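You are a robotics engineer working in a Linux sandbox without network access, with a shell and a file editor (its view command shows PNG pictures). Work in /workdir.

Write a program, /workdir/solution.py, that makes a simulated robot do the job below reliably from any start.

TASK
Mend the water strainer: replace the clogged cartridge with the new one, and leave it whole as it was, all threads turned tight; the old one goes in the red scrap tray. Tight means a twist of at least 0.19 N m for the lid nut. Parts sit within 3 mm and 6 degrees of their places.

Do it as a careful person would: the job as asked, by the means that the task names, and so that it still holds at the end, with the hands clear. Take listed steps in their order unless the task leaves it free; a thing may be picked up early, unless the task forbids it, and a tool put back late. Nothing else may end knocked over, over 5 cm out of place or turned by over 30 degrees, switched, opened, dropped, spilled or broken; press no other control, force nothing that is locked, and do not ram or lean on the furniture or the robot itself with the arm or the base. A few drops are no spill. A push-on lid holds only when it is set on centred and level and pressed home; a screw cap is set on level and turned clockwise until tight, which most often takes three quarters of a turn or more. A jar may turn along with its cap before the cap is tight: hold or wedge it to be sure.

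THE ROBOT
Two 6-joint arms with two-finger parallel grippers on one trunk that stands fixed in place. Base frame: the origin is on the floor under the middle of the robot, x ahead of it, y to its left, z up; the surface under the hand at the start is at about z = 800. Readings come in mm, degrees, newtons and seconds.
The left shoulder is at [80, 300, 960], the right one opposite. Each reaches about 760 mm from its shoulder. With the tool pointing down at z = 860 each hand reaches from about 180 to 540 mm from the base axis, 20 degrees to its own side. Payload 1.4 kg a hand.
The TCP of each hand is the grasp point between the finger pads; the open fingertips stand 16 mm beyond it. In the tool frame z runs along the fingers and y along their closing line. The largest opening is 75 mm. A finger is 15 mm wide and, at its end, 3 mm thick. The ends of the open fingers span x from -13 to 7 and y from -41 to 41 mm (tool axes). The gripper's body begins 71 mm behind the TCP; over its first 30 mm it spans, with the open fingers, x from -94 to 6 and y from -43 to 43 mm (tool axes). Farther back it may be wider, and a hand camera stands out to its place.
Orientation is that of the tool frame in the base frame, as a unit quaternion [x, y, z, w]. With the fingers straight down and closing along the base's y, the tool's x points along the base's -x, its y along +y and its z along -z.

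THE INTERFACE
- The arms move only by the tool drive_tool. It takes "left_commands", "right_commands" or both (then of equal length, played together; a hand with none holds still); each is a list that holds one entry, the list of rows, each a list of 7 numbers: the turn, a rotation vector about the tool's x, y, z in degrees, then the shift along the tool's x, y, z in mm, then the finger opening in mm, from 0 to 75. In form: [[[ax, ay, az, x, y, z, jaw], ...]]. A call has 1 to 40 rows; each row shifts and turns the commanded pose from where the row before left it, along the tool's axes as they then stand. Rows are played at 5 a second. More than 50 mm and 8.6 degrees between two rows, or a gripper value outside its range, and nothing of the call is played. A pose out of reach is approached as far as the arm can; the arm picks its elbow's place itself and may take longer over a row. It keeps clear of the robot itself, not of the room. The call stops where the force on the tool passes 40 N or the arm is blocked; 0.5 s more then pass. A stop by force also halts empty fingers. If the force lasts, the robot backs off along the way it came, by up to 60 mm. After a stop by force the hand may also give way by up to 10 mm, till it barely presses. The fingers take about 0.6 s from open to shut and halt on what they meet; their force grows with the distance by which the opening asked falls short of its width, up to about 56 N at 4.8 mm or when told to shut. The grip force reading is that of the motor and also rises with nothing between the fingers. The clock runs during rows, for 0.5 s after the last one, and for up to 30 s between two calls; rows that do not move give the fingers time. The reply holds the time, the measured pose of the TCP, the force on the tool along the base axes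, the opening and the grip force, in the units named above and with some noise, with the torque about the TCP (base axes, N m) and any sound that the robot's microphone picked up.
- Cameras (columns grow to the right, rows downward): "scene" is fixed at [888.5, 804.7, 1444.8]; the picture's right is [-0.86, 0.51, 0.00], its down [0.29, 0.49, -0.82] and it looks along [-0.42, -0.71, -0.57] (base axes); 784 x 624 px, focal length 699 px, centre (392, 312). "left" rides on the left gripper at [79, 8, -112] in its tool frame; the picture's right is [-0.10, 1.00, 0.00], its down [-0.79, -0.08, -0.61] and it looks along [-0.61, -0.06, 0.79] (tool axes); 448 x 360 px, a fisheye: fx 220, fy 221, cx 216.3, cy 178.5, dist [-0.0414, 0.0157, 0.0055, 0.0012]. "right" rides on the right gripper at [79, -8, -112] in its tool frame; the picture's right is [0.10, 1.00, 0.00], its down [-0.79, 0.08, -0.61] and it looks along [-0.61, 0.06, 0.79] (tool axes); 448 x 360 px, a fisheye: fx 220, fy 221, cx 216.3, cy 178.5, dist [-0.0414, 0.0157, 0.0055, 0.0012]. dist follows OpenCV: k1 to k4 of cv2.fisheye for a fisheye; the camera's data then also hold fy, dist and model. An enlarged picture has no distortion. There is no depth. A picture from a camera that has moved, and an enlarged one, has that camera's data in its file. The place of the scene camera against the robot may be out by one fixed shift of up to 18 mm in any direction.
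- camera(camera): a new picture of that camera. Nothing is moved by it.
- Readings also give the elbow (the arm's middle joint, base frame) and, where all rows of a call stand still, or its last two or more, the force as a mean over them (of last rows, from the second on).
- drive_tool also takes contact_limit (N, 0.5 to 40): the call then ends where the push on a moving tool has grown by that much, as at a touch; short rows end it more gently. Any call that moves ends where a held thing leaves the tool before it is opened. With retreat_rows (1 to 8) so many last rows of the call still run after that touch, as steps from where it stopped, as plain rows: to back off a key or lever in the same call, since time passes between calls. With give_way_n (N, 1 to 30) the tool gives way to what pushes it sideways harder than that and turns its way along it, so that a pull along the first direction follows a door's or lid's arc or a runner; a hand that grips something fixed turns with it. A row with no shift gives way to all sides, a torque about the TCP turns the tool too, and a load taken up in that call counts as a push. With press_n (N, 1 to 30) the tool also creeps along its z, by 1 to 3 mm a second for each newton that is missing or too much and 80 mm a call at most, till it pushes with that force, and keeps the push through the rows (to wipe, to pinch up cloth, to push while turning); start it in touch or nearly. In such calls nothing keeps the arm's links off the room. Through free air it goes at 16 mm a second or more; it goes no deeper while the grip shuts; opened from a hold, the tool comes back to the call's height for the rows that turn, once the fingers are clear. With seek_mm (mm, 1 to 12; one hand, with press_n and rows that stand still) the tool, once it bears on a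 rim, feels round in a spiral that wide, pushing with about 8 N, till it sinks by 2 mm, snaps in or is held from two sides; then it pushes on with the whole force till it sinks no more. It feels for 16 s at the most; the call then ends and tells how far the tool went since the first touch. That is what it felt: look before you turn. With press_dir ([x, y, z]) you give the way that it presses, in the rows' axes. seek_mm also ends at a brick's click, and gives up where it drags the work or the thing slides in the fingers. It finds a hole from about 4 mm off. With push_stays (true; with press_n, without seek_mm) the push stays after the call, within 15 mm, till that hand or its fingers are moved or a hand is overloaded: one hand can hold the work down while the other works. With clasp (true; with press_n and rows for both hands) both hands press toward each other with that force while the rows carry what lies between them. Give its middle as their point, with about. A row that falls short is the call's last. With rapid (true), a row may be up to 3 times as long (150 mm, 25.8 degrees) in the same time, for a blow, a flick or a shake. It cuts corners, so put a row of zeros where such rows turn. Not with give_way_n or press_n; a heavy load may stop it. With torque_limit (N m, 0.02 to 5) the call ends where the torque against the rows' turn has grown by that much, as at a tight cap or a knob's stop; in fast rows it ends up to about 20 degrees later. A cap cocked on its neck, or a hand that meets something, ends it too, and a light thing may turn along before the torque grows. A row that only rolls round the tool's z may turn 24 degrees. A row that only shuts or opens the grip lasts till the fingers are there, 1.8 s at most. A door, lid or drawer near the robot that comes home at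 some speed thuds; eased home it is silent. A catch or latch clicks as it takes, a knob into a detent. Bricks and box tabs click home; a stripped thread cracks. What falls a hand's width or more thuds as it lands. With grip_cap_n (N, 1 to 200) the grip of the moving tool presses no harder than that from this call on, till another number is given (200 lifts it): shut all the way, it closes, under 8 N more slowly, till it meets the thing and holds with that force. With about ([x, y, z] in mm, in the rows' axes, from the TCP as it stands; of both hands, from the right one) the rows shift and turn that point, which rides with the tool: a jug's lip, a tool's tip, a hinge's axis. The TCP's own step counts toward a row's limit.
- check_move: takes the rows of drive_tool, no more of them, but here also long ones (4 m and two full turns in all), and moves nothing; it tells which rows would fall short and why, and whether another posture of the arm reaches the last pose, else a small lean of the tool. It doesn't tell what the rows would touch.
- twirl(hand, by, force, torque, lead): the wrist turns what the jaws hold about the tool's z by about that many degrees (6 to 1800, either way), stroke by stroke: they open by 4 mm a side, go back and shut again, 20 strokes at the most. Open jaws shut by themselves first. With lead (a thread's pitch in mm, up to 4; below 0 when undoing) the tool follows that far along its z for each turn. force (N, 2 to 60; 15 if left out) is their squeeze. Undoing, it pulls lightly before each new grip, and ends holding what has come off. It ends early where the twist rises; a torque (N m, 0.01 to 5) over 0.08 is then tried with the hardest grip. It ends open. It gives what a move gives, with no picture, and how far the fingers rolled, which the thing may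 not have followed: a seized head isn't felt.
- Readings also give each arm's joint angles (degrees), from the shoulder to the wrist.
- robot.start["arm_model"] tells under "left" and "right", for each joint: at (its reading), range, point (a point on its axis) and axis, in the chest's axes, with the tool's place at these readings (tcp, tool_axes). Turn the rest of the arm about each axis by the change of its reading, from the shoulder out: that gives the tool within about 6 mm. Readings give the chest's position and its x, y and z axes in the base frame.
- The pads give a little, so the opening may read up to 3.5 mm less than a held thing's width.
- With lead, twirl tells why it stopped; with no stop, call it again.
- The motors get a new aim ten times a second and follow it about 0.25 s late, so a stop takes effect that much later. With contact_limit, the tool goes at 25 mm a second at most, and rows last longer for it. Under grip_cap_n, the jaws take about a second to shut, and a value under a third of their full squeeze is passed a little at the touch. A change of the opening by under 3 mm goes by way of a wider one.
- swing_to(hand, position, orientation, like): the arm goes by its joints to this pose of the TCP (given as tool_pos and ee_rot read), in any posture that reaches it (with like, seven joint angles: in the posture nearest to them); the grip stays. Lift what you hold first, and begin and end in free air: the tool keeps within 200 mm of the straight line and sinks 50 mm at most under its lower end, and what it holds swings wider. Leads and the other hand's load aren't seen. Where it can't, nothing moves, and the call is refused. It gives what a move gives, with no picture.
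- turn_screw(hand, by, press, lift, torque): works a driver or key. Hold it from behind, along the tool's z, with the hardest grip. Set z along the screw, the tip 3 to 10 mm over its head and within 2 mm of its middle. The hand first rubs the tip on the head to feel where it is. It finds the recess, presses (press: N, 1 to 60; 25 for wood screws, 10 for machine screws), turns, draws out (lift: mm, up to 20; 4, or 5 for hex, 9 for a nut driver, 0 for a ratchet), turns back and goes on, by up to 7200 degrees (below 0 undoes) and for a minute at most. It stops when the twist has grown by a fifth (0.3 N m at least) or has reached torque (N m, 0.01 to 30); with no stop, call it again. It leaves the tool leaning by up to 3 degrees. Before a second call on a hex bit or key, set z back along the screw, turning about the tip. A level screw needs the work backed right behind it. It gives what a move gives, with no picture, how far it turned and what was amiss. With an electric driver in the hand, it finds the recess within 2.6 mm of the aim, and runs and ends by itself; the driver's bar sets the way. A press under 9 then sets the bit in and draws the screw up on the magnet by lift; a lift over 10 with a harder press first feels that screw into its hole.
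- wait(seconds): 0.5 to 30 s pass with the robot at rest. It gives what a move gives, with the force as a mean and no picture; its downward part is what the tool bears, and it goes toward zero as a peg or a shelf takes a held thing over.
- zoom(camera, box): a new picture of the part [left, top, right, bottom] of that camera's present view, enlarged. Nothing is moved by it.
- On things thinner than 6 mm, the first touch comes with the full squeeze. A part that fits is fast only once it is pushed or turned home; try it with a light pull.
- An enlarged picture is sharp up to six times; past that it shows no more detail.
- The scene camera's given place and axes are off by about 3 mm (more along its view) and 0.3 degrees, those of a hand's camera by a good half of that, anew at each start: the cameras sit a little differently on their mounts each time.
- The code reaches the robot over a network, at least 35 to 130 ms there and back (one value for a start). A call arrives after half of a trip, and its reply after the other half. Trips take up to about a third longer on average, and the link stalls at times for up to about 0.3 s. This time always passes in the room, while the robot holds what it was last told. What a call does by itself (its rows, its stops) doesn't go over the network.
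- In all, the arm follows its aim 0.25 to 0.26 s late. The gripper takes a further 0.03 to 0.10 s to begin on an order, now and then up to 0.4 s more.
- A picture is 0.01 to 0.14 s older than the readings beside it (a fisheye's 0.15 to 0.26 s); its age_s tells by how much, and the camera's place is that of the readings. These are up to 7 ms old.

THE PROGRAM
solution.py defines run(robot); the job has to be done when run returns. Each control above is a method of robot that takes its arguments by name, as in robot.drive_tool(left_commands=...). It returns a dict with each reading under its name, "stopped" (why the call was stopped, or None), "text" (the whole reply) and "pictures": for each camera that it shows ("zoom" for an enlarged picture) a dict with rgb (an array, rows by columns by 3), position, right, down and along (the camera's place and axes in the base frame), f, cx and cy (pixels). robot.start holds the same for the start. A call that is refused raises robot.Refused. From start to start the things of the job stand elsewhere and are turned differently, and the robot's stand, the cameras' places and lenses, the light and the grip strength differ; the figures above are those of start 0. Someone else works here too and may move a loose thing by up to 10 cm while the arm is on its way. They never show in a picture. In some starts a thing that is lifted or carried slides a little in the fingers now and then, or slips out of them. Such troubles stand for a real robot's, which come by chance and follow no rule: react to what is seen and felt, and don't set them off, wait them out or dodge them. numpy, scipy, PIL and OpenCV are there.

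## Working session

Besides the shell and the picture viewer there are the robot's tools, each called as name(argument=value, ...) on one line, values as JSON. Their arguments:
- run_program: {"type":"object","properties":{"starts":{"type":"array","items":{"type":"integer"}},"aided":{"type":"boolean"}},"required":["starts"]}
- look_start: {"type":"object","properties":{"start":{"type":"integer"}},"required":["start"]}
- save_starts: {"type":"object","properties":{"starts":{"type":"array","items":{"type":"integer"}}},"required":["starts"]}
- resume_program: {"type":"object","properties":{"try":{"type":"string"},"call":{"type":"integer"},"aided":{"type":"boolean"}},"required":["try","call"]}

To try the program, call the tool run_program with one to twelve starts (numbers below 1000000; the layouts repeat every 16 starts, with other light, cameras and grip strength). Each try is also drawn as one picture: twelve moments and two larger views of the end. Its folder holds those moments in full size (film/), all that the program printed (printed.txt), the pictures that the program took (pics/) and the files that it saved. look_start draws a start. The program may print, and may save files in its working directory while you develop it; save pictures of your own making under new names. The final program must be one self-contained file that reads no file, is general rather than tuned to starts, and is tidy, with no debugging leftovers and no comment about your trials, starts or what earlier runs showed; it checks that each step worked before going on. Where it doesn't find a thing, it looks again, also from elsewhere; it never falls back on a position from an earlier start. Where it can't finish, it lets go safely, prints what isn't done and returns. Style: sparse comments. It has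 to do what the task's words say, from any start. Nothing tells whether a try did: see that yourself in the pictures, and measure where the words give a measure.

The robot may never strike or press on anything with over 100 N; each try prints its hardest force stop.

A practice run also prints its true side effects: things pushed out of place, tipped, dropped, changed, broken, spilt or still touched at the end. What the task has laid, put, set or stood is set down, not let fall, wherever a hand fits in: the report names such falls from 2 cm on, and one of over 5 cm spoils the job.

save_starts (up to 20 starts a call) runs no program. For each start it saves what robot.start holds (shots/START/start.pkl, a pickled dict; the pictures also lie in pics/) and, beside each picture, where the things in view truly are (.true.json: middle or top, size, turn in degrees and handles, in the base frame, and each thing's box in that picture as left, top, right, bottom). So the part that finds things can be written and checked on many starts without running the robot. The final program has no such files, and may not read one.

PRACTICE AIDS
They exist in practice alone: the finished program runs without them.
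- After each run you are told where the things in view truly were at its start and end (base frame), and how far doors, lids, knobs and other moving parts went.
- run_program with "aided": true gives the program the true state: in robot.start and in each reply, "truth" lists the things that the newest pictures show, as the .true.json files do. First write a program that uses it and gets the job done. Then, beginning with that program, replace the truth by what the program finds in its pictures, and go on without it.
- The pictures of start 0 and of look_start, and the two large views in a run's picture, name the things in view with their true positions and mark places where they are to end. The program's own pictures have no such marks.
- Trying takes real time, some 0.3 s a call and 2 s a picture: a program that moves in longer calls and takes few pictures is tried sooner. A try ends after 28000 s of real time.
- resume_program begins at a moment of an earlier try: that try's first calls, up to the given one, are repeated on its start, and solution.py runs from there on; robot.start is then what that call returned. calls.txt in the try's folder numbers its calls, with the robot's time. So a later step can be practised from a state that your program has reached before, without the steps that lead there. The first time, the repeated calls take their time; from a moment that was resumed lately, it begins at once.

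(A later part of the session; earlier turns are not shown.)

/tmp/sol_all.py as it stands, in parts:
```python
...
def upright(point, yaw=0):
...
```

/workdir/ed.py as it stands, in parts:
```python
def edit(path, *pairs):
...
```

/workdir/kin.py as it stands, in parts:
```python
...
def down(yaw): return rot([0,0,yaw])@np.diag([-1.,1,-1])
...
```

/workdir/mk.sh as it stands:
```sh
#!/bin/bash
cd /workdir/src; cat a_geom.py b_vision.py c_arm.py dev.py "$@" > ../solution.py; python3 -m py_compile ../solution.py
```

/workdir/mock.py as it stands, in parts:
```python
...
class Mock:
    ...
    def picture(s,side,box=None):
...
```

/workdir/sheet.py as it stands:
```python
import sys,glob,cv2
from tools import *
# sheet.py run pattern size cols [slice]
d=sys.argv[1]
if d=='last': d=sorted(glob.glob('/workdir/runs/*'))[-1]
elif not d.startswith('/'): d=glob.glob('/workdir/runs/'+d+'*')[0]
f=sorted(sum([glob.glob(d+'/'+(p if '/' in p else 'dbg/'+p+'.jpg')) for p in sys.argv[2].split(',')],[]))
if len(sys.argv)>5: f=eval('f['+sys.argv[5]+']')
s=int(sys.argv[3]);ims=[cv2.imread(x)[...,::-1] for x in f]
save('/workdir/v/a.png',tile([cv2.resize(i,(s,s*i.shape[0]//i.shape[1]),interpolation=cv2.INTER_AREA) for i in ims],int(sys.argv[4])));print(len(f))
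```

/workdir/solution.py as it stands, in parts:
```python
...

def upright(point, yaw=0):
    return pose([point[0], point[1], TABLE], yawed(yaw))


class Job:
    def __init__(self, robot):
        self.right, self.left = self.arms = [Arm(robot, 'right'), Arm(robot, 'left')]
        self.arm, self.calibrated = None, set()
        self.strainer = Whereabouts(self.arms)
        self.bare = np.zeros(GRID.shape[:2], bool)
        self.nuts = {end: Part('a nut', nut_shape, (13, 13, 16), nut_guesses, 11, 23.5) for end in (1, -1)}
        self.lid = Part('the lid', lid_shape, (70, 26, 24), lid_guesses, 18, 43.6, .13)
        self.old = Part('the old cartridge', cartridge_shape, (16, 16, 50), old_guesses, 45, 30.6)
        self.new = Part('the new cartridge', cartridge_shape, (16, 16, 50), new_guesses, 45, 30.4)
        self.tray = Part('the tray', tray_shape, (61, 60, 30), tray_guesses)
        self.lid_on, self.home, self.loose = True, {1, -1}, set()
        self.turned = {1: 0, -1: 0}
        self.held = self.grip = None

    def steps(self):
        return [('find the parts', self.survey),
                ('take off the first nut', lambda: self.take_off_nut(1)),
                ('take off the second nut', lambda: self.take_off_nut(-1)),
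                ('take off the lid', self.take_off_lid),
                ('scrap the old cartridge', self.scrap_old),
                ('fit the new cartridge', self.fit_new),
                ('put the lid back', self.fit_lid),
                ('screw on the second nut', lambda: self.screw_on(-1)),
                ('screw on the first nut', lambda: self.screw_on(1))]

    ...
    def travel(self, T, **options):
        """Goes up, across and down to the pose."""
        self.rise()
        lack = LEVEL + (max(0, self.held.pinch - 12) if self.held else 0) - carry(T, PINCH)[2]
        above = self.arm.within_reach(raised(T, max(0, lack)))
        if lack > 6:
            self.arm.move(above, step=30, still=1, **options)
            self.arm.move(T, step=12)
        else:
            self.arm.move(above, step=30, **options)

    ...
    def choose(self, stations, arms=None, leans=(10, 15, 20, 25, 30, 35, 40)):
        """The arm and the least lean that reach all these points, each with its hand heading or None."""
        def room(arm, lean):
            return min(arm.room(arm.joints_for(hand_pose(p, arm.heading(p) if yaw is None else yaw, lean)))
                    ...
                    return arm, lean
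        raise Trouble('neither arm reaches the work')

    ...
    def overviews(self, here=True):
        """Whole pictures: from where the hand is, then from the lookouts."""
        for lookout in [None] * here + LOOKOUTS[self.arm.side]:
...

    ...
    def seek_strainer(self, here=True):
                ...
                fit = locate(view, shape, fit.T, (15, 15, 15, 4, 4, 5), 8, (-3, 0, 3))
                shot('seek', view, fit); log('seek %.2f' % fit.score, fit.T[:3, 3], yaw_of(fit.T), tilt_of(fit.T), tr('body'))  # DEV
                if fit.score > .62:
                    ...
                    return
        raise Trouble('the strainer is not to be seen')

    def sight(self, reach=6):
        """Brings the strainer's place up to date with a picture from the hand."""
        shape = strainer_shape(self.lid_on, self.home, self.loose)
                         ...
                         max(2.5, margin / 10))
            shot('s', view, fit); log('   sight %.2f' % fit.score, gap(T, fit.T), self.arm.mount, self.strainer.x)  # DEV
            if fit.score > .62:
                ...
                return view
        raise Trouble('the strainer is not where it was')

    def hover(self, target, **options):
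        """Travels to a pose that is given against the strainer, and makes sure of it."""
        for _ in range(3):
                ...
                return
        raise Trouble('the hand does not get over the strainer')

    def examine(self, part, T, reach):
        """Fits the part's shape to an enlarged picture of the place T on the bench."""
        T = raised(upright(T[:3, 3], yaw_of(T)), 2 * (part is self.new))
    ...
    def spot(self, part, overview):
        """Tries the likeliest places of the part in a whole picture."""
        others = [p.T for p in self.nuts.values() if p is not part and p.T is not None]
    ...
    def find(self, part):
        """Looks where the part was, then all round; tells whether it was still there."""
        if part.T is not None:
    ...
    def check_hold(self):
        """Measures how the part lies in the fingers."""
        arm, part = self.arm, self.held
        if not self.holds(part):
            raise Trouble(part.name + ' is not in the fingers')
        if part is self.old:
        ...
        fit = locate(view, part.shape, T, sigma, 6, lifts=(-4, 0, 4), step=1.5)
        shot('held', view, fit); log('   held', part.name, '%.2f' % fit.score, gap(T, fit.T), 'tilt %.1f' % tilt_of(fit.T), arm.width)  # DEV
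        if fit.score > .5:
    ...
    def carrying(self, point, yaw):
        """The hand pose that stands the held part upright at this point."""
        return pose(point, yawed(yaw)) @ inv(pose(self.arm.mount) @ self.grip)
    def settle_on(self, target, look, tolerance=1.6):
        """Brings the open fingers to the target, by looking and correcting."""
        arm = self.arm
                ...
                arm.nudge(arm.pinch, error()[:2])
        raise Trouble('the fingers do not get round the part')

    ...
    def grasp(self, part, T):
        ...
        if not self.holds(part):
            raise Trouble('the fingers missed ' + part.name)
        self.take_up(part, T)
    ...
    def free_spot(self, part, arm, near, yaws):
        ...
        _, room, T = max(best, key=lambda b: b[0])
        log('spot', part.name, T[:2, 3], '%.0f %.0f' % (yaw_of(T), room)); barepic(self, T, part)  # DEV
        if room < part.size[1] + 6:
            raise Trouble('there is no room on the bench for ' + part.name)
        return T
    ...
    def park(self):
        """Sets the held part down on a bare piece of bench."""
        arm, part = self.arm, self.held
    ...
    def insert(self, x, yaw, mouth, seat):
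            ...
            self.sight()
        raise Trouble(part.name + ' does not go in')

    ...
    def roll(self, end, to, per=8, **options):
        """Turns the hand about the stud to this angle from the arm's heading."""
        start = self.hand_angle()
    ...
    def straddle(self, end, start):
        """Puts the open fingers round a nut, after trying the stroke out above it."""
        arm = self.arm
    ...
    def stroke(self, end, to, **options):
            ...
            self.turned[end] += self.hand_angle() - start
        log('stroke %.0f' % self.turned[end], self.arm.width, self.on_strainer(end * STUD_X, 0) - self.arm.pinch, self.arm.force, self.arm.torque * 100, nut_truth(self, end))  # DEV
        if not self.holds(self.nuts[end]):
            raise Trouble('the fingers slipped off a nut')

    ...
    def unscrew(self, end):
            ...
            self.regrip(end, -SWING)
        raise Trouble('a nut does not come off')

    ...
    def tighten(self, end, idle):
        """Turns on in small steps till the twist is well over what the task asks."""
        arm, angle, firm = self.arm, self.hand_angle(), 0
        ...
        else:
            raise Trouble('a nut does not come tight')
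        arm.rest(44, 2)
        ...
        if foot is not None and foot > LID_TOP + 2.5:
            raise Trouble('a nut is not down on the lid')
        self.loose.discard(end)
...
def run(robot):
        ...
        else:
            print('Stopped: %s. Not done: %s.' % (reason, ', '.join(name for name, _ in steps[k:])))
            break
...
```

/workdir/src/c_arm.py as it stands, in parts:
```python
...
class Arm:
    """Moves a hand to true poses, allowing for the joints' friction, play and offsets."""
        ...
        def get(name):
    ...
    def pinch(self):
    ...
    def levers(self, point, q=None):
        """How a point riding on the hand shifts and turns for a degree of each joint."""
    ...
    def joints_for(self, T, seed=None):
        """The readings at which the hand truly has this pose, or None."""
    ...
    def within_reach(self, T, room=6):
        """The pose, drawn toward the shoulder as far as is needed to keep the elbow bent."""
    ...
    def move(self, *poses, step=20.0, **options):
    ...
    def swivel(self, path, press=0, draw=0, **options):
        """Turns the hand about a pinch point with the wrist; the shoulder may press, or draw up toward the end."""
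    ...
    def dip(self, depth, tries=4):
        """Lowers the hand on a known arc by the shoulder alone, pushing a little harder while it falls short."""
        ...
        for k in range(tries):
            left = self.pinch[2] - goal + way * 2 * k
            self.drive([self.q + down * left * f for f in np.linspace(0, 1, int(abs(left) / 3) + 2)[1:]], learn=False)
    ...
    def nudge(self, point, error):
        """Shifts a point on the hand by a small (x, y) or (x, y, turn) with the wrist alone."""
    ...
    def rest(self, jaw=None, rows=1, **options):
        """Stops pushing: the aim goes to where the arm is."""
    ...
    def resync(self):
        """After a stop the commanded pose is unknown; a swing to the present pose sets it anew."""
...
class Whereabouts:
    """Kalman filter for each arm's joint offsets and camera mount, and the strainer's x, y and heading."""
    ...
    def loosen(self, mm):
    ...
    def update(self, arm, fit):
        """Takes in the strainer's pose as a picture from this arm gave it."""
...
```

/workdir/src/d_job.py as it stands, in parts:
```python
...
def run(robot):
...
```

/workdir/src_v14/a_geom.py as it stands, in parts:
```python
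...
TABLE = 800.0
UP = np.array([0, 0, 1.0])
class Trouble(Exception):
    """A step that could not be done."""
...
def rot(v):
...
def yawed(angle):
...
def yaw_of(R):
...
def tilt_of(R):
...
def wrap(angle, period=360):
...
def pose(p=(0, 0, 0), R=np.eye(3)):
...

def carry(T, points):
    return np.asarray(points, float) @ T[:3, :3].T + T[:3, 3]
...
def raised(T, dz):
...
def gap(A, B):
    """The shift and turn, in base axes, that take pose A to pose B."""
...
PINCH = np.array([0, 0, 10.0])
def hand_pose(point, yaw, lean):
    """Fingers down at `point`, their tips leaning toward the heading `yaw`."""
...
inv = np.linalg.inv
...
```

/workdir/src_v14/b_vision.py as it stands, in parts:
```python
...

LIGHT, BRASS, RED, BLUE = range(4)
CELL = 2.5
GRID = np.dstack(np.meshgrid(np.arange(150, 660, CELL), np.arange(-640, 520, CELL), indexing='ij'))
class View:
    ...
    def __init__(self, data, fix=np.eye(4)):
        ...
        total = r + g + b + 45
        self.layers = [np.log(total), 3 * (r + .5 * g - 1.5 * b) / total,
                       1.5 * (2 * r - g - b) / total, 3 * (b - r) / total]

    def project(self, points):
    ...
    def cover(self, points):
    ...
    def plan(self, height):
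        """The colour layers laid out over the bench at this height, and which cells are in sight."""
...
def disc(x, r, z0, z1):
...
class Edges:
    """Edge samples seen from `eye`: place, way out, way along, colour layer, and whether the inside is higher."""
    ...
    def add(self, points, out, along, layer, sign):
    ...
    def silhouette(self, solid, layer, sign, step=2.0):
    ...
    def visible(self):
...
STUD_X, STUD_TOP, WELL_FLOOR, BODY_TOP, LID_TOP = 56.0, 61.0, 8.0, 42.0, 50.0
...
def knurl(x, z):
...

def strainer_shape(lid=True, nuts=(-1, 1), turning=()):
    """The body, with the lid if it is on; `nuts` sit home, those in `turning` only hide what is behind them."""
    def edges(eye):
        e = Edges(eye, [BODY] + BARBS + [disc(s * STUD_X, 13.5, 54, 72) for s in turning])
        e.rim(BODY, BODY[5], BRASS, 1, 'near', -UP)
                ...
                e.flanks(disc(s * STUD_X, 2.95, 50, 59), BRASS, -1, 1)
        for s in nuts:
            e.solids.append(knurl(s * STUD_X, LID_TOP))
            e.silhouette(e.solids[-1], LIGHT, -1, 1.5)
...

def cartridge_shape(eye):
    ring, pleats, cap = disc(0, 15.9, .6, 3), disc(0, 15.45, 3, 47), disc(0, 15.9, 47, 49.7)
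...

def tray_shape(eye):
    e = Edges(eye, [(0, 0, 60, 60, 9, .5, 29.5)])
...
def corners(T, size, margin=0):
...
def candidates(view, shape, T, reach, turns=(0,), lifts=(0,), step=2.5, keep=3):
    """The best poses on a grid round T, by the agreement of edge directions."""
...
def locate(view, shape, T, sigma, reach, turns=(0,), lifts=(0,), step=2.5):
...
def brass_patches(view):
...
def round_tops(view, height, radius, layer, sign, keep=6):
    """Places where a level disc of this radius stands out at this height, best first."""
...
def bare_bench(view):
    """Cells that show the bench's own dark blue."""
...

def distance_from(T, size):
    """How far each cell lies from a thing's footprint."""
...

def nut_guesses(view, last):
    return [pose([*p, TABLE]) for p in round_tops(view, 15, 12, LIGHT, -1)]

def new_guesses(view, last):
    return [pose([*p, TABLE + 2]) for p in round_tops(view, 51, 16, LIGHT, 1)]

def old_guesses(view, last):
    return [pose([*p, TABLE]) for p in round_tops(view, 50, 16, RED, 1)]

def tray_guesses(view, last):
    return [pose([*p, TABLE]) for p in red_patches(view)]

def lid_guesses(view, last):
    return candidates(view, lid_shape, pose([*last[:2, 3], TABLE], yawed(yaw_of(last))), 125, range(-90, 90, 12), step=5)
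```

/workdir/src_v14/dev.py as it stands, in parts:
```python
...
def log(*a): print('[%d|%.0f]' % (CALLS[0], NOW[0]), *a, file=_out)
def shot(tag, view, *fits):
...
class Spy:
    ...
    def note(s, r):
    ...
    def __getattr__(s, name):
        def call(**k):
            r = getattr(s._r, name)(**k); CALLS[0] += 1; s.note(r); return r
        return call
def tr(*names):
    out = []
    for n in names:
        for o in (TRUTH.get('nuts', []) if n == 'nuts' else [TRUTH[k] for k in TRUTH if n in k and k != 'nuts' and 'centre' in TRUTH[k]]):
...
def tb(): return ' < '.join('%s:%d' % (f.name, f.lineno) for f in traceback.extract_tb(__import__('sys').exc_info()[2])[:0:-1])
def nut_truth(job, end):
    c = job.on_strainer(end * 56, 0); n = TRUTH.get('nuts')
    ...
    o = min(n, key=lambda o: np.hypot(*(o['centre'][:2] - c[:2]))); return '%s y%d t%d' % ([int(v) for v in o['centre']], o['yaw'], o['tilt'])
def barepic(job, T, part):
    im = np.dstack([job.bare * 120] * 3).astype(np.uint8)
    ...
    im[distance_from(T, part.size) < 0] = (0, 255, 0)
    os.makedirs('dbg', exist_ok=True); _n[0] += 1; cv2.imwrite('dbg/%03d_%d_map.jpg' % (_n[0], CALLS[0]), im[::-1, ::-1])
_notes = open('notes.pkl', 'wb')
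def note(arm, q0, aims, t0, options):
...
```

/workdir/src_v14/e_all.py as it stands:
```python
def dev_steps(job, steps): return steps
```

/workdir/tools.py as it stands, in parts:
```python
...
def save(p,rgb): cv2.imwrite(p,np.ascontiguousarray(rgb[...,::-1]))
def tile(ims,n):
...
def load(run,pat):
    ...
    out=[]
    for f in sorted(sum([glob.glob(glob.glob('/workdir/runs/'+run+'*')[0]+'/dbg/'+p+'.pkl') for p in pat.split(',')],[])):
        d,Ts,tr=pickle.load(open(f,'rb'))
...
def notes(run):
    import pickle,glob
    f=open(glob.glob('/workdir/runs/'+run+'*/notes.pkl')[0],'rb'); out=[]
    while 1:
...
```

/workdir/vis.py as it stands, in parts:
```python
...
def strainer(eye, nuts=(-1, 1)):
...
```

View /workdir/v/a.png

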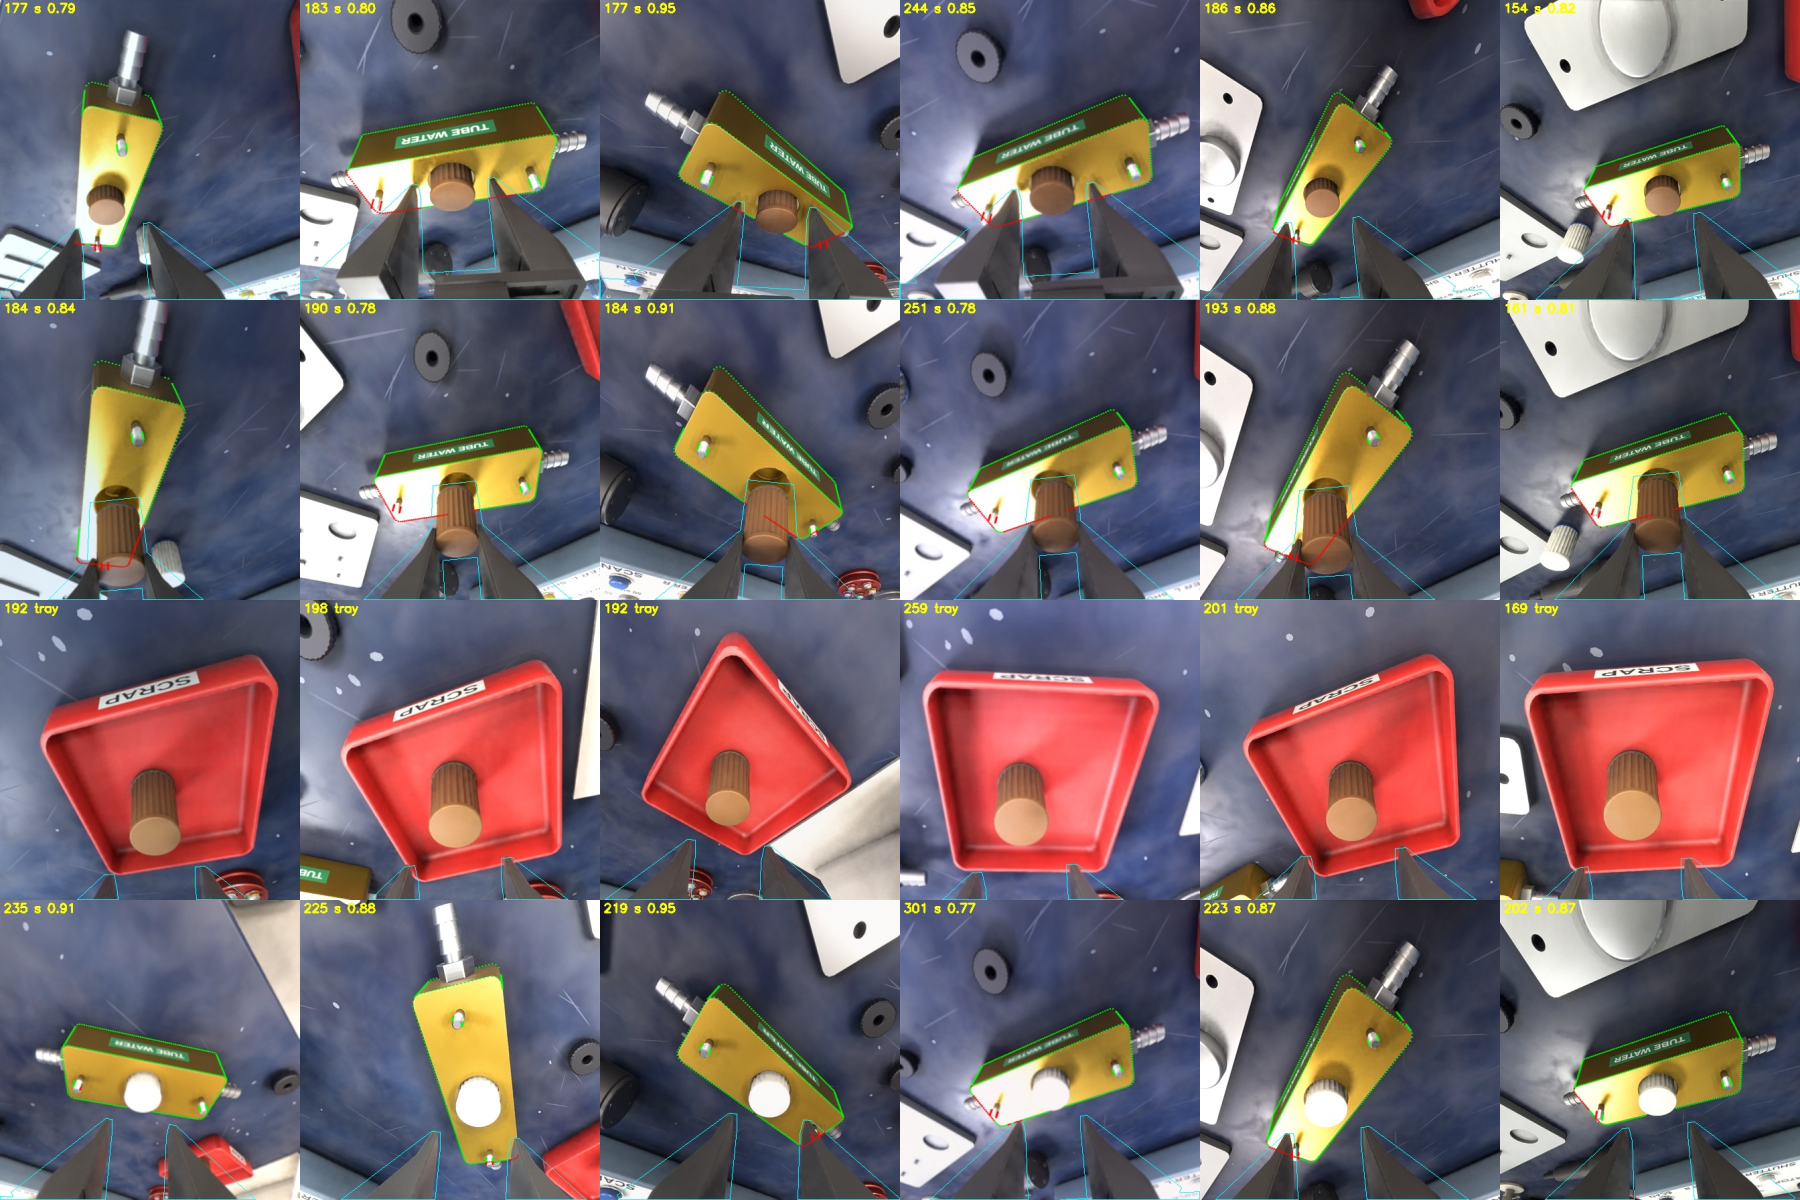

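```bash
cd /workdir && cat > t18.py <<'E'
from tools import *
import lib
from lib import *
np.set_printoptions(linewidth=200,suppress=True,precision=2)
def hs(rgb):
    r,g,b=np.moveaxis(cv2.GaussianBlur(rgb.astype(np.float32),(0,0),.7),-1,0)
    return (g-b)/np.maximum(r-b,1),(r-b)/(r+g+b+45)
ims=[]
for s in (1,2,3,4,5,8,9,10,11):
    for v in load('016_start%d/'%s,'*old,*tray'):
        h,sat=hs(v.rgb)
        m=(sat>.06)
        hist=np.histogram(h[m],np.arange(-.1,1.01,.05))[0]
        print(s,v.name,(hist*100//max(1,hist.sum())))
        br=np.clip(1.6-np.abs(h-.43)/.13,0,1)*np.clip(sat/.08,0,1)
        ims.append(cv2.resize(np.uint8(br*255),(200,200)))
save('v/a.png',tile(ims,9))
E
python3 t18.py
```

```text
Traceback (most recent call last):
  File "/workdir/t18.py", line 17, in <module>
    save('v/a.png',tile(ims,9))
                   ~~~~^^^^^^^
  File "/workdir/tools.py", line 11, in tile
    h=max(i.shape[0] for i in ims);w=max(i.shape[1] for i in ims)
ValueError: max() iterable argument is empty
```

View /workdir/v/a.png

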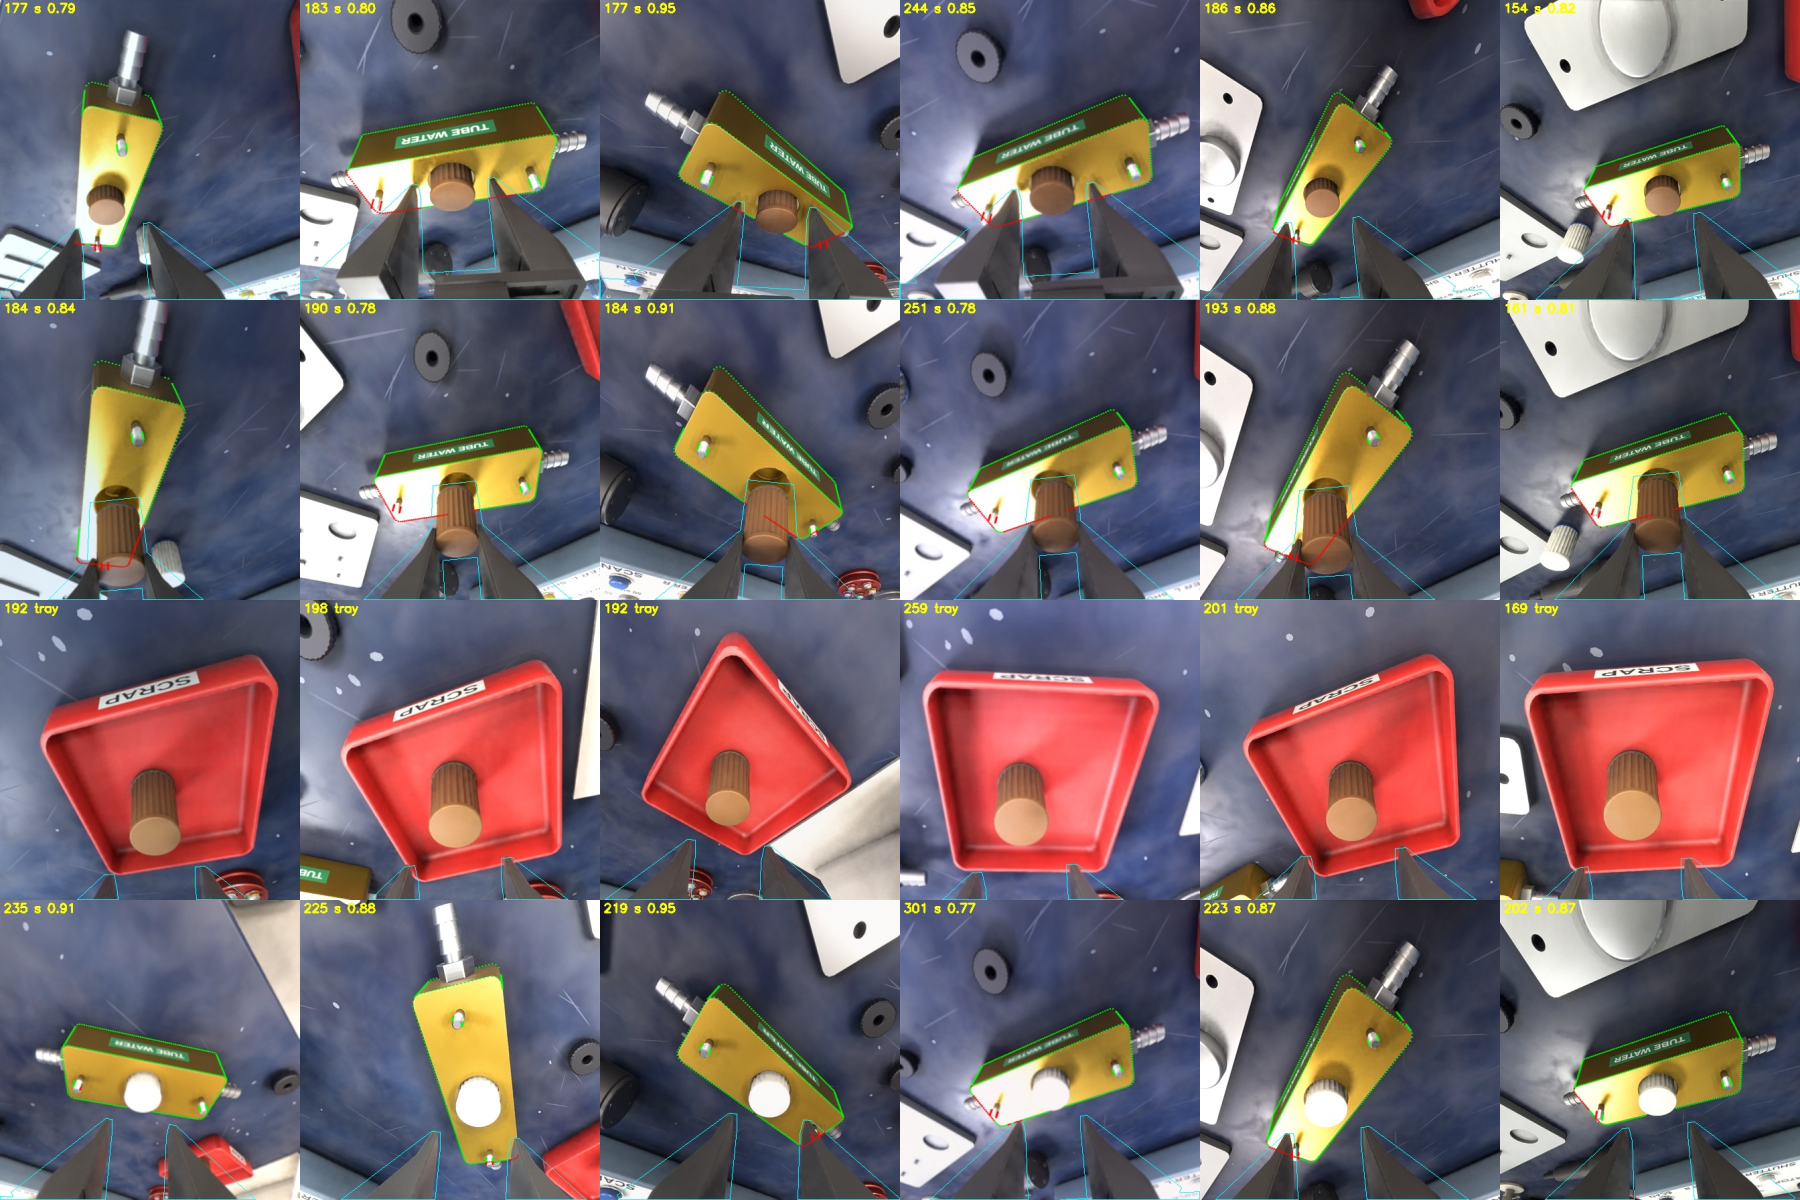

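```bash
cd /workdir && python3 - <<'E'
s=open('tools.py').read()
s=s.replace("glob.glob('/workdir/runs/'+run+'*')[0]+'/dbg/'","rundir(run)+'/dbg/'").replace("glob.glob('/workdir/runs/'+run+'*/notes.pkl')[0]","rundir(run)+'/notes.pkl'")
s+='''
def rundir(run):
    if run.startswith('/'): return run
    return sorted(glob.glob('/workdir/runs/'+run.rstrip('/')+'*'),key=len)[0]
'''
open('tools.py','w').write(s)
s=open('sheet.py').read().replace("glob.glob('/workdir/runs/'+d+'*')[0]","rundir(d)")
open('sheet.py','w').write(s)
E
python3 t18.py
```

```text
1 185_old [ 0  0  0  0  0  0  0  0  1  5  7 41  3  2 11  3  9  8  4  0  0  0]
1 192_tray [ 1  7 78  1  0  0  0  0  2  2  0  3  0  0  0  0  0  0  0  0  0  0]
2 191_old [ 0  0  0  0  0  0  0  0  0  4 19 19  1  3  8  4 25  0  0  0  0 10]
2 198_tray [ 0  2 73  6  0  0  0  0  2  1  0  4  0  0  2  2  0  0  0  0  0  0]
3 187_old [ 0  0  0  0  0  0  0  0  0  4  9 28  1  1 11  5  9 15  0  0  0 10]
3 194_tray [ 0  4 74  3  0  0  0  0  0  2  1  3  0  0  1  1  1  0  0  0  0  0]
4 185_old [ 0  0  0  0  0  0  0  0  0  5 33  2  2  7  5 27 15  0  0  0  0  0]
4 192_tray [ 1  2 79  4  0  0  0  0  2  2  1  3  0  0  0  0  0  0  0  0  0  0]
5 252_old [ 0  0  0  0  0  0  0  1  6 30  4  0  2  5  3 32  2  0  0  0  0  6]
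5 259_tray [ 5 71 12  0  0  0  0  1  1  3  1  0  0  0  0  0  0  0  0  0  0  0]
8 194_old [ 0  0  0  0  0  0  0  0  2  9 38  4  2  3  5 23  2  0  1  2  3  0]
8 201_tray [ 0  1 77  5  0  0  0  0  2  1  4  0  0  0  3  0  0  0  0  0  0  0]
9 179_old [ 0  0  0  0  0  0  0  0  6 15 26  1  0  1  2 19 17  5  1  0  0  0]
9 186_tray [ 1  5 82  1  0  0  0  0  1  3  3  0  0  0  0  0  0  0  0  0  0  0]
10 162_old [ 0  0  0  0  0  0  0  0  0  0 15 21  1  1  6  9 24  1  2  2  2 10]
10 169_tray [ 0  1 56 27  1  0  0  0  1  1  1  5  0  0  0  0  0  0  0  0  0  0]
11 174_old [ 0  0  0  0  0  0  0  0  2  7 36  8  1  2  5 11 11  0  1  2  4  2]
11 181_tray [ 0  3 83  1  0  0  0  0  1  2  5  0  0  0  0  0  0  0  0  0  0  0]
```

View /workdir/v/a.png

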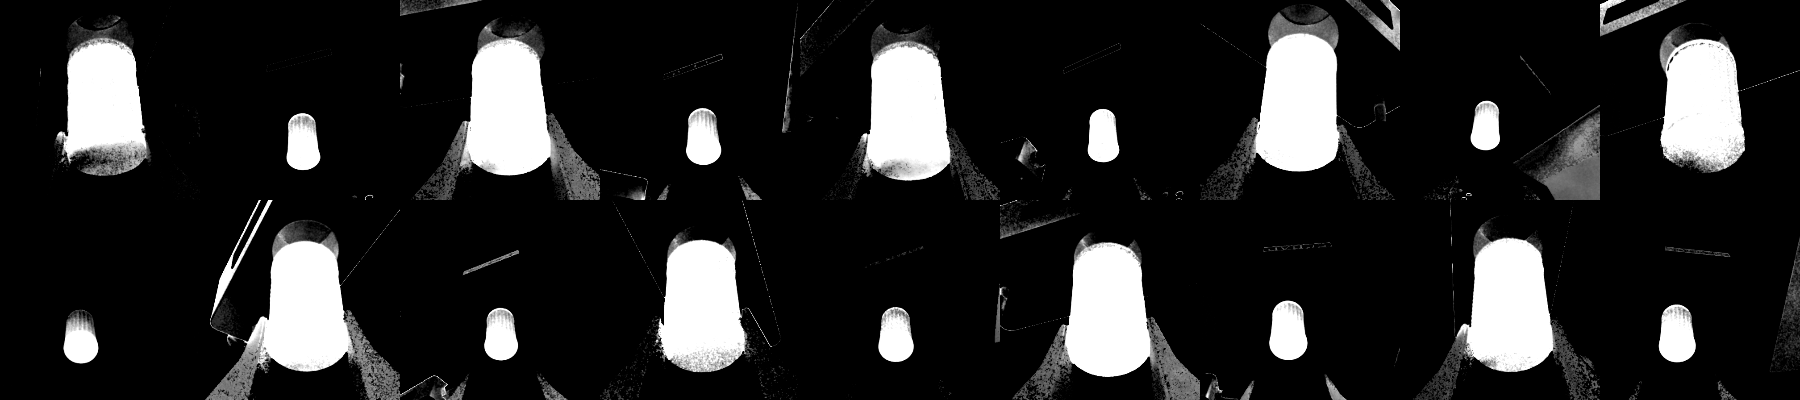

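```bash
cd /workdir && cp -r src src_v16 && python3 - <<'E'
from ed import edit
edit('b_vision.py',
"LIGHT, BRASS, RED, BLUE = range(4)","LIGHT, BRASS, RED, BLUE, BROWN = range(5)",
"""        self.layers = [np.log(total), 3 * (r + .5 * g - 1.5 * b) / total,
                       1.5 * (2 * r - g - b) / total, 3 * (b - r) / total]
""","""        hue = (g - b) / np.maximum(r - b, 1)
        brown = np.clip(1.6 - np.abs(hue - .39) / .13, 0, 1) * np.clip(((r - b) / total - .04) / .06, 0, 1)
        self.layers = [np.log(total), 3 * (r + .5 * g - 1.5 * b) / total,
                       1.5 * (2 * r - g - b) / total, 3 * (b - r) / total, .6 * brown]
""",
"def cartridge_shape(eye):","def new_shape(eye):",
"def tray_shape(eye):","""def old_shape(eye):
    e = Edges(eye, [disc(0, 15.6, .5, 49.7)])
    e.silhouette(e.solids[0], BROWN, 1, 1.2)
    return e.visible()


def tray_shape(eye):""",
("def distance_from(T, size):","def nut_guesses"),'''def distance_from(T, size, points=GRID):
    """How far points on the bench lie from a thing's footprint."""
    return np.linalg.norm(np.maximum(np.abs((points - T[:2, 3]) @ yawed(yaw_of(T))[:2, :2]) - size[:2], 0), axis=-1)


''',
"round_tops(view, 50, 16, RED, 1)","round_tops(view, 50, 16, BROWN, 1)",
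"""    return candidates(view, lid_shape, pose([*last[:2, 3], TABLE], yawed(yaw_of(last))), 125, range(-90, 90, 12), step=5)""",
"""    return candidates(view, lid_shape, upright(last[:3, 3], yaw_of(last)), 125, range(-90, 90, 12), step=5)""",
"[pose([*p, TABLE]) for p in round_tops(view, 15","[upright(p) for p in round_tops(view, 15",
"[pose([*p, TABLE + 2]) for p in round_tops(view, 51","[upright(p) for p in round_tops(view, 51",
"[pose([*p, TABLE]) for p in round_tops(view, 50","[upright(p) for p in round_tops(view, 50",
"[pose([*p, TABLE]) for p in red_patches","[upright(p) for p in red_patches",
"""def strainer_shape(lid=True, nuts=(-1, 1), turning=()):
    \"\"\"The body, with the lid if it is on; `nuts` sit home, those in `turning` only hide what is behind them.\"\"\"""",
"""def strainer_shape(lid, tight, loose):
    \"\"\"The body, with the lid if it is on and tight nuts at these x; loose nuts only hide what is behind them.\"\"\"""",
"[disc(s * STUD_X, 13.5, 54, 72) for s in turning]","[disc(x, 13.5, 54, 72) for x in loose]",
"""        for s in nuts:
            e.solids.append(knurl(s * STUD_X, LID_TOP))""","""        for x in tight:
            e.solids.append(knurl(x, LID_TOP))""",
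)
edit('a_geom.py',"def carry(T, points):",'''def upright(point, yaw=0):
    """The pose of a thing that stands on the bench below the point."""
    return pose([point[0], point[1], TABLE], yawed(yaw))


def carry(T, points):''')
edit('c_arm.py',"way * 2 * k","way * 3 * k")
edit('dev.py',("def nut_truth","def barepic"),'''def nut_truth(job, nut):
    c = job.seat(nut)[:3, 3]; n = TRUTH.get('nuts')
    if not n: return ''
    o = min(n, key=lambda o: np.hypot(*(o['centre'][:2] - c[:2]))); return '%s y%d t%d' % ([int(v) for v in o['centre']], o['yaw'], o['tilt'])
''',("def barepic","    os.makedirs('dbg', exist_ok=True); _n[0] += 1; cv2.imwrite('dbg/%03d_%d_map"),'''def barepic(job, bare, T, part):
    im = np.dstack([bare * 120] * 3).astype(np.uint8)
    im[distance_from(job.strainer.T, (100, 26)) <= 0] = (0, 200, 255)
    for o in job.parts:
        if o.T is not None: im[distance_from(o.T, o.size) <= 0] = (255, 255, 255)
    im[distance_from(T, part.size) <= 0] = (0, 255, 0)
''',"r = getattr(s._r, name)(**k); CALLS[0] += 1; s.note(r); return r",
"""r = getattr(s._r, name)(**k); CALLS[0] += 1; s.note(r)
            for l in r.get('text', '').split('\\n'):
                if any(w in l for w in ('sound', 'thud', 'crack', 'click')): log('SOUND', l[:150])
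            return r""")
E
cat > src/d_job.py <<'E'


# ---------------------------------------------------------------- the job

LEAN = 10      # at this lean the wrist stands right over the pinch point
SWING = 95     # half a stroke on a nut, in degrees
THREAD = 1440  # degrees from home to free
TIGHT = .19    # N m
LEVEL = 888    # fingers and loads cross the bench above this height
STRAINER = (72, 28, 66)
PARK = {'right': hand_pose([245, -330, 995], 0, LEAN), 'left': hand_pose([235, 300, 1000], 0, LEAN)}
GATE = hand_pose([235, 80, 990], -20, LEAN)    # the left hand's way round the leaflet
LOOKOUTS = {'right': [([260, -110, 985], 10), ([270, -270, 985], 0), ([280, 20, 975], 30), ([370, -150, 960], 15)],
            'left': [([235, 80, 985], -20), ([260, -10, 975], -30), ([340, 60, 960], -10)]}
RETRY_OFFSETS = [(0, 0), (0, 0), (1.3, 0), (-1.3, 0), (0, 1.3), (0, -1.3)]


class Part:
    """A loose thing: half length, half width and height, how high and wide it is gripped, its seat's x and z."""

    def __init__(self, name, shape, guesses, size, pinch=0, width=0, seat=(0, 0), fitted=False, sag=0):
        self.name, self.shape, self.guesses, self.size = name, shape, guesses, size
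        self.pinch, self.width, self.seat, self.fitted, self.sag = pinch, width, seat, fitted, sag
        self.round = size[0] == size[1]
        self.T = None


class Nut(Part):
    def __init__(self, x):
        super().__init__('a nut', nut_shape, nut_guesses, (13, 13, 16), 11, 23.5, (x, LID_TOP), True)
        self.tight, self.turned = True, 0


class Job:
    def __init__(self, robot):
        self.right, self.left = self.arms = [Arm(robot, 'right'), Arm(robot, 'left')]
        self.arm, self.calibrated = None, set()
        self.strainer = Whereabouts(self.arms)
        self.bare = np.zeros(GRID.shape[:2], bool)
        self.nuts = [Nut(STUD_X), Nut(-STUD_X)]
        self.lid = Part('the lid', lid_shape, lid_guesses, (70, 26, 24), 18, 43.6, (0, BODY_TOP), True, .13)
        self.old = Part('the old cartridge', old_shape, old_guesses, (16, 16, 50), 45, 30.6, (0, WELL_FLOOR), True)
        self.new = Part('the new cartridge', new_shape, new_guesses, (16, 16, 50), 45, 30.4, (0, WELL_FLOOR))
        self.tray = Part('the tray', tray_shape, tray_guesses, (61, 60, 30))
        self.parts = [*self.nuts, self.lid, self.old, self.new, self.tray]
        self.held = self.grip = None

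    def steps(self):
        first, second = self.nuts
        return [('raise the hands', self.clear_start),
                ('find the parts', self.survey),
                ('take off the first nut', lambda: self.take_off_nut(first)),
                ('take off the second nut', lambda: self.take_off_nut(second)),
                ('take off the lid', self.take_off_lid),
                ('scrap the old cartridge', self.scrap_old),
                ('fit the new cartridge', self.fit_new),
                ('put the lid back', self.fit_lid),
                ('screw on the second nut', lambda: self.screw_on(second)),
                ('screw on the first nut', lambda: self.screw_on(first))]

    def on_strainer(self, x, z):
        return carry(self.strainer.T, [x, 0, z])

    def seat(self, part):
        return pose(self.on_strainer(*part.seat), self.strainer.T[:3, :3])

    def stations(self, part):
        """The lowest and the highest pinch point of the part's way in and out of the strainer."""
        return [self.on_strainer(part.seat[0], z + part.pinch) for z in (part.seat[1], 72)]

    @property
    def load(self):
        """The held part's pose."""
        return self.arm.frame @ self.grip

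    # ------------------------------------------------------------ getting about

    def clear_start(self):
        self.right.move(raised(self.right.T, max(0, 930 - self.right.pinch[2])), PARK['right'], step=30, still=0)
        left = self.left
        if left.pinch[2] < 970:
            heading, radius = left.heading(left.pinch), np.linalg.norm((left.pinch - left.shoulder)[:2])
            low, axis = raised(left.T, max(0, 915 - left.pinch[2])), left.shoulder * [1, 1, 0]
            last = -np.degrees(np.arcsin(min(1, (left.shoulder[1] - 100) / radius)))
            arc = [pose(axis + yawed(a - heading) @ (low[:3, 3] - axis), low[:3, :3])
                   for a in np.arange(heading, last, -4)]
            left.move(low, step=10)
            left.move(*arc, GATE, step=30, still=0)
        left.move(PARK['left'], step=30, still=0)

    def below_level(self, T):
        return LEVEL + (max(0, self.held.pinch - 12) if self.held else 0) - carry(T, PINCH)[2]

    def rise(self):
        lack = self.below_level(self.arm.T)
        if lack > 6:
            self.arm.move(self.arm.within_reach(raised(self.arm.T, lack + 3)), step=10, still=1)

    def travel(self, T, **options):
        """Goes up, across and down to the pose."""
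        self.rise()
        lack = self.below_level(T)
        above = self.arm.within_reach(raised(T, max(0, lack)))
        if lack > 6:
            self.arm.move(above, step=30, still=1, **options)
            self.arm.move(T, step=12)
        else:
            self.arm.move(above, step=30, **options)

    def stow(self):
        if self.arm:
            self.rise()
            self.arm.move(*[GATE] * (self.arm is self.left), PARK[self.arm.side], step=35, still=0)
            self.arm = None

    def use(self, arm):
        if arm is not self.arm:
            self.stow()
            self.arm = arm
            if arm is self.left:
                arm.move(GATE, step=35, still=0)
        if arm not in self.calibrated:
            self.seek_strainer(here=False)

    def apart(self, arm, points):
        """Whether the hand keeps clear of the other one, which is parked, at these points."""
        other = PARK['left' if arm is self.right else 'right']
        return np.linalg.norm(np.asarray(points)[..., :2] - other[:2, 3], axis=-1) > 210

    def choose(self, points, later=(), leans=(10, 15, 20, 25, 30, 35, 40)):
        """The arm and the least lean that reach all these points, and if possible the later ones too."""
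        def room(arm, lean, goals):
            return min(arm.room(arm.joints_for(hand_pose(p, arm.heading(p), lean))) if self.apart(arm, p) else -99
                       for p in goals)
        for goals, enough in [([*points, *later], 10), ([*points, *later], 0), (points, 10), (points, 0)]:
            for lean in leans:
                rooms = {arm: room(arm, lean, goals) for arm in self.arms}
                arm = max(rooms, key=lambda a: min(rooms[a], 15) + 3 * (a is self.arm and rooms[a] > enough))
                if rooms[arm] > enough:
                    log('choose', arm.side, lean, '%.1f' % rooms[arm], len(goals))  # DEV
                    return arm, lean
        raise Trouble('neither arm reaches the work')

    # ------------------------------------------------------------ looking

    def look(self, points=None):
        view = self.arm.look(points)
        if self.held:
            for dz in (-3, 3):
                view.cover(corners(raised(self.load, dz), self.held.size, 3))
        return view

    def overviews(self, here=True):
        """Whole pictures: from where the hand is, then from the lookouts."""
        for lookout in [None] * here + LOOKOUTS[self.arm.side]:
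            if lookout:
                self.travel(hand_pose(*lookout, 20))
            view = self.look()
            shot('over', view)  # DEV
            yield view

    def strainer_shape(self):
        return strainer_shape(self.lid.fitted, [nut.seat[0] for nut in self.nuts if nut.tight],
                              [nut.seat[0] for nut in self.nuts if nut.fitted and not nut.tight])

    def seek_strainer(self, here=True):
        shape = self.strainer_shape()
        for overview in self.overviews(here):
            for point in brass_patches(overview)[:3]:
                T = upright(point, self.strainer.x[2])
                view = self.look(corners(T, (85, 85, 66)))
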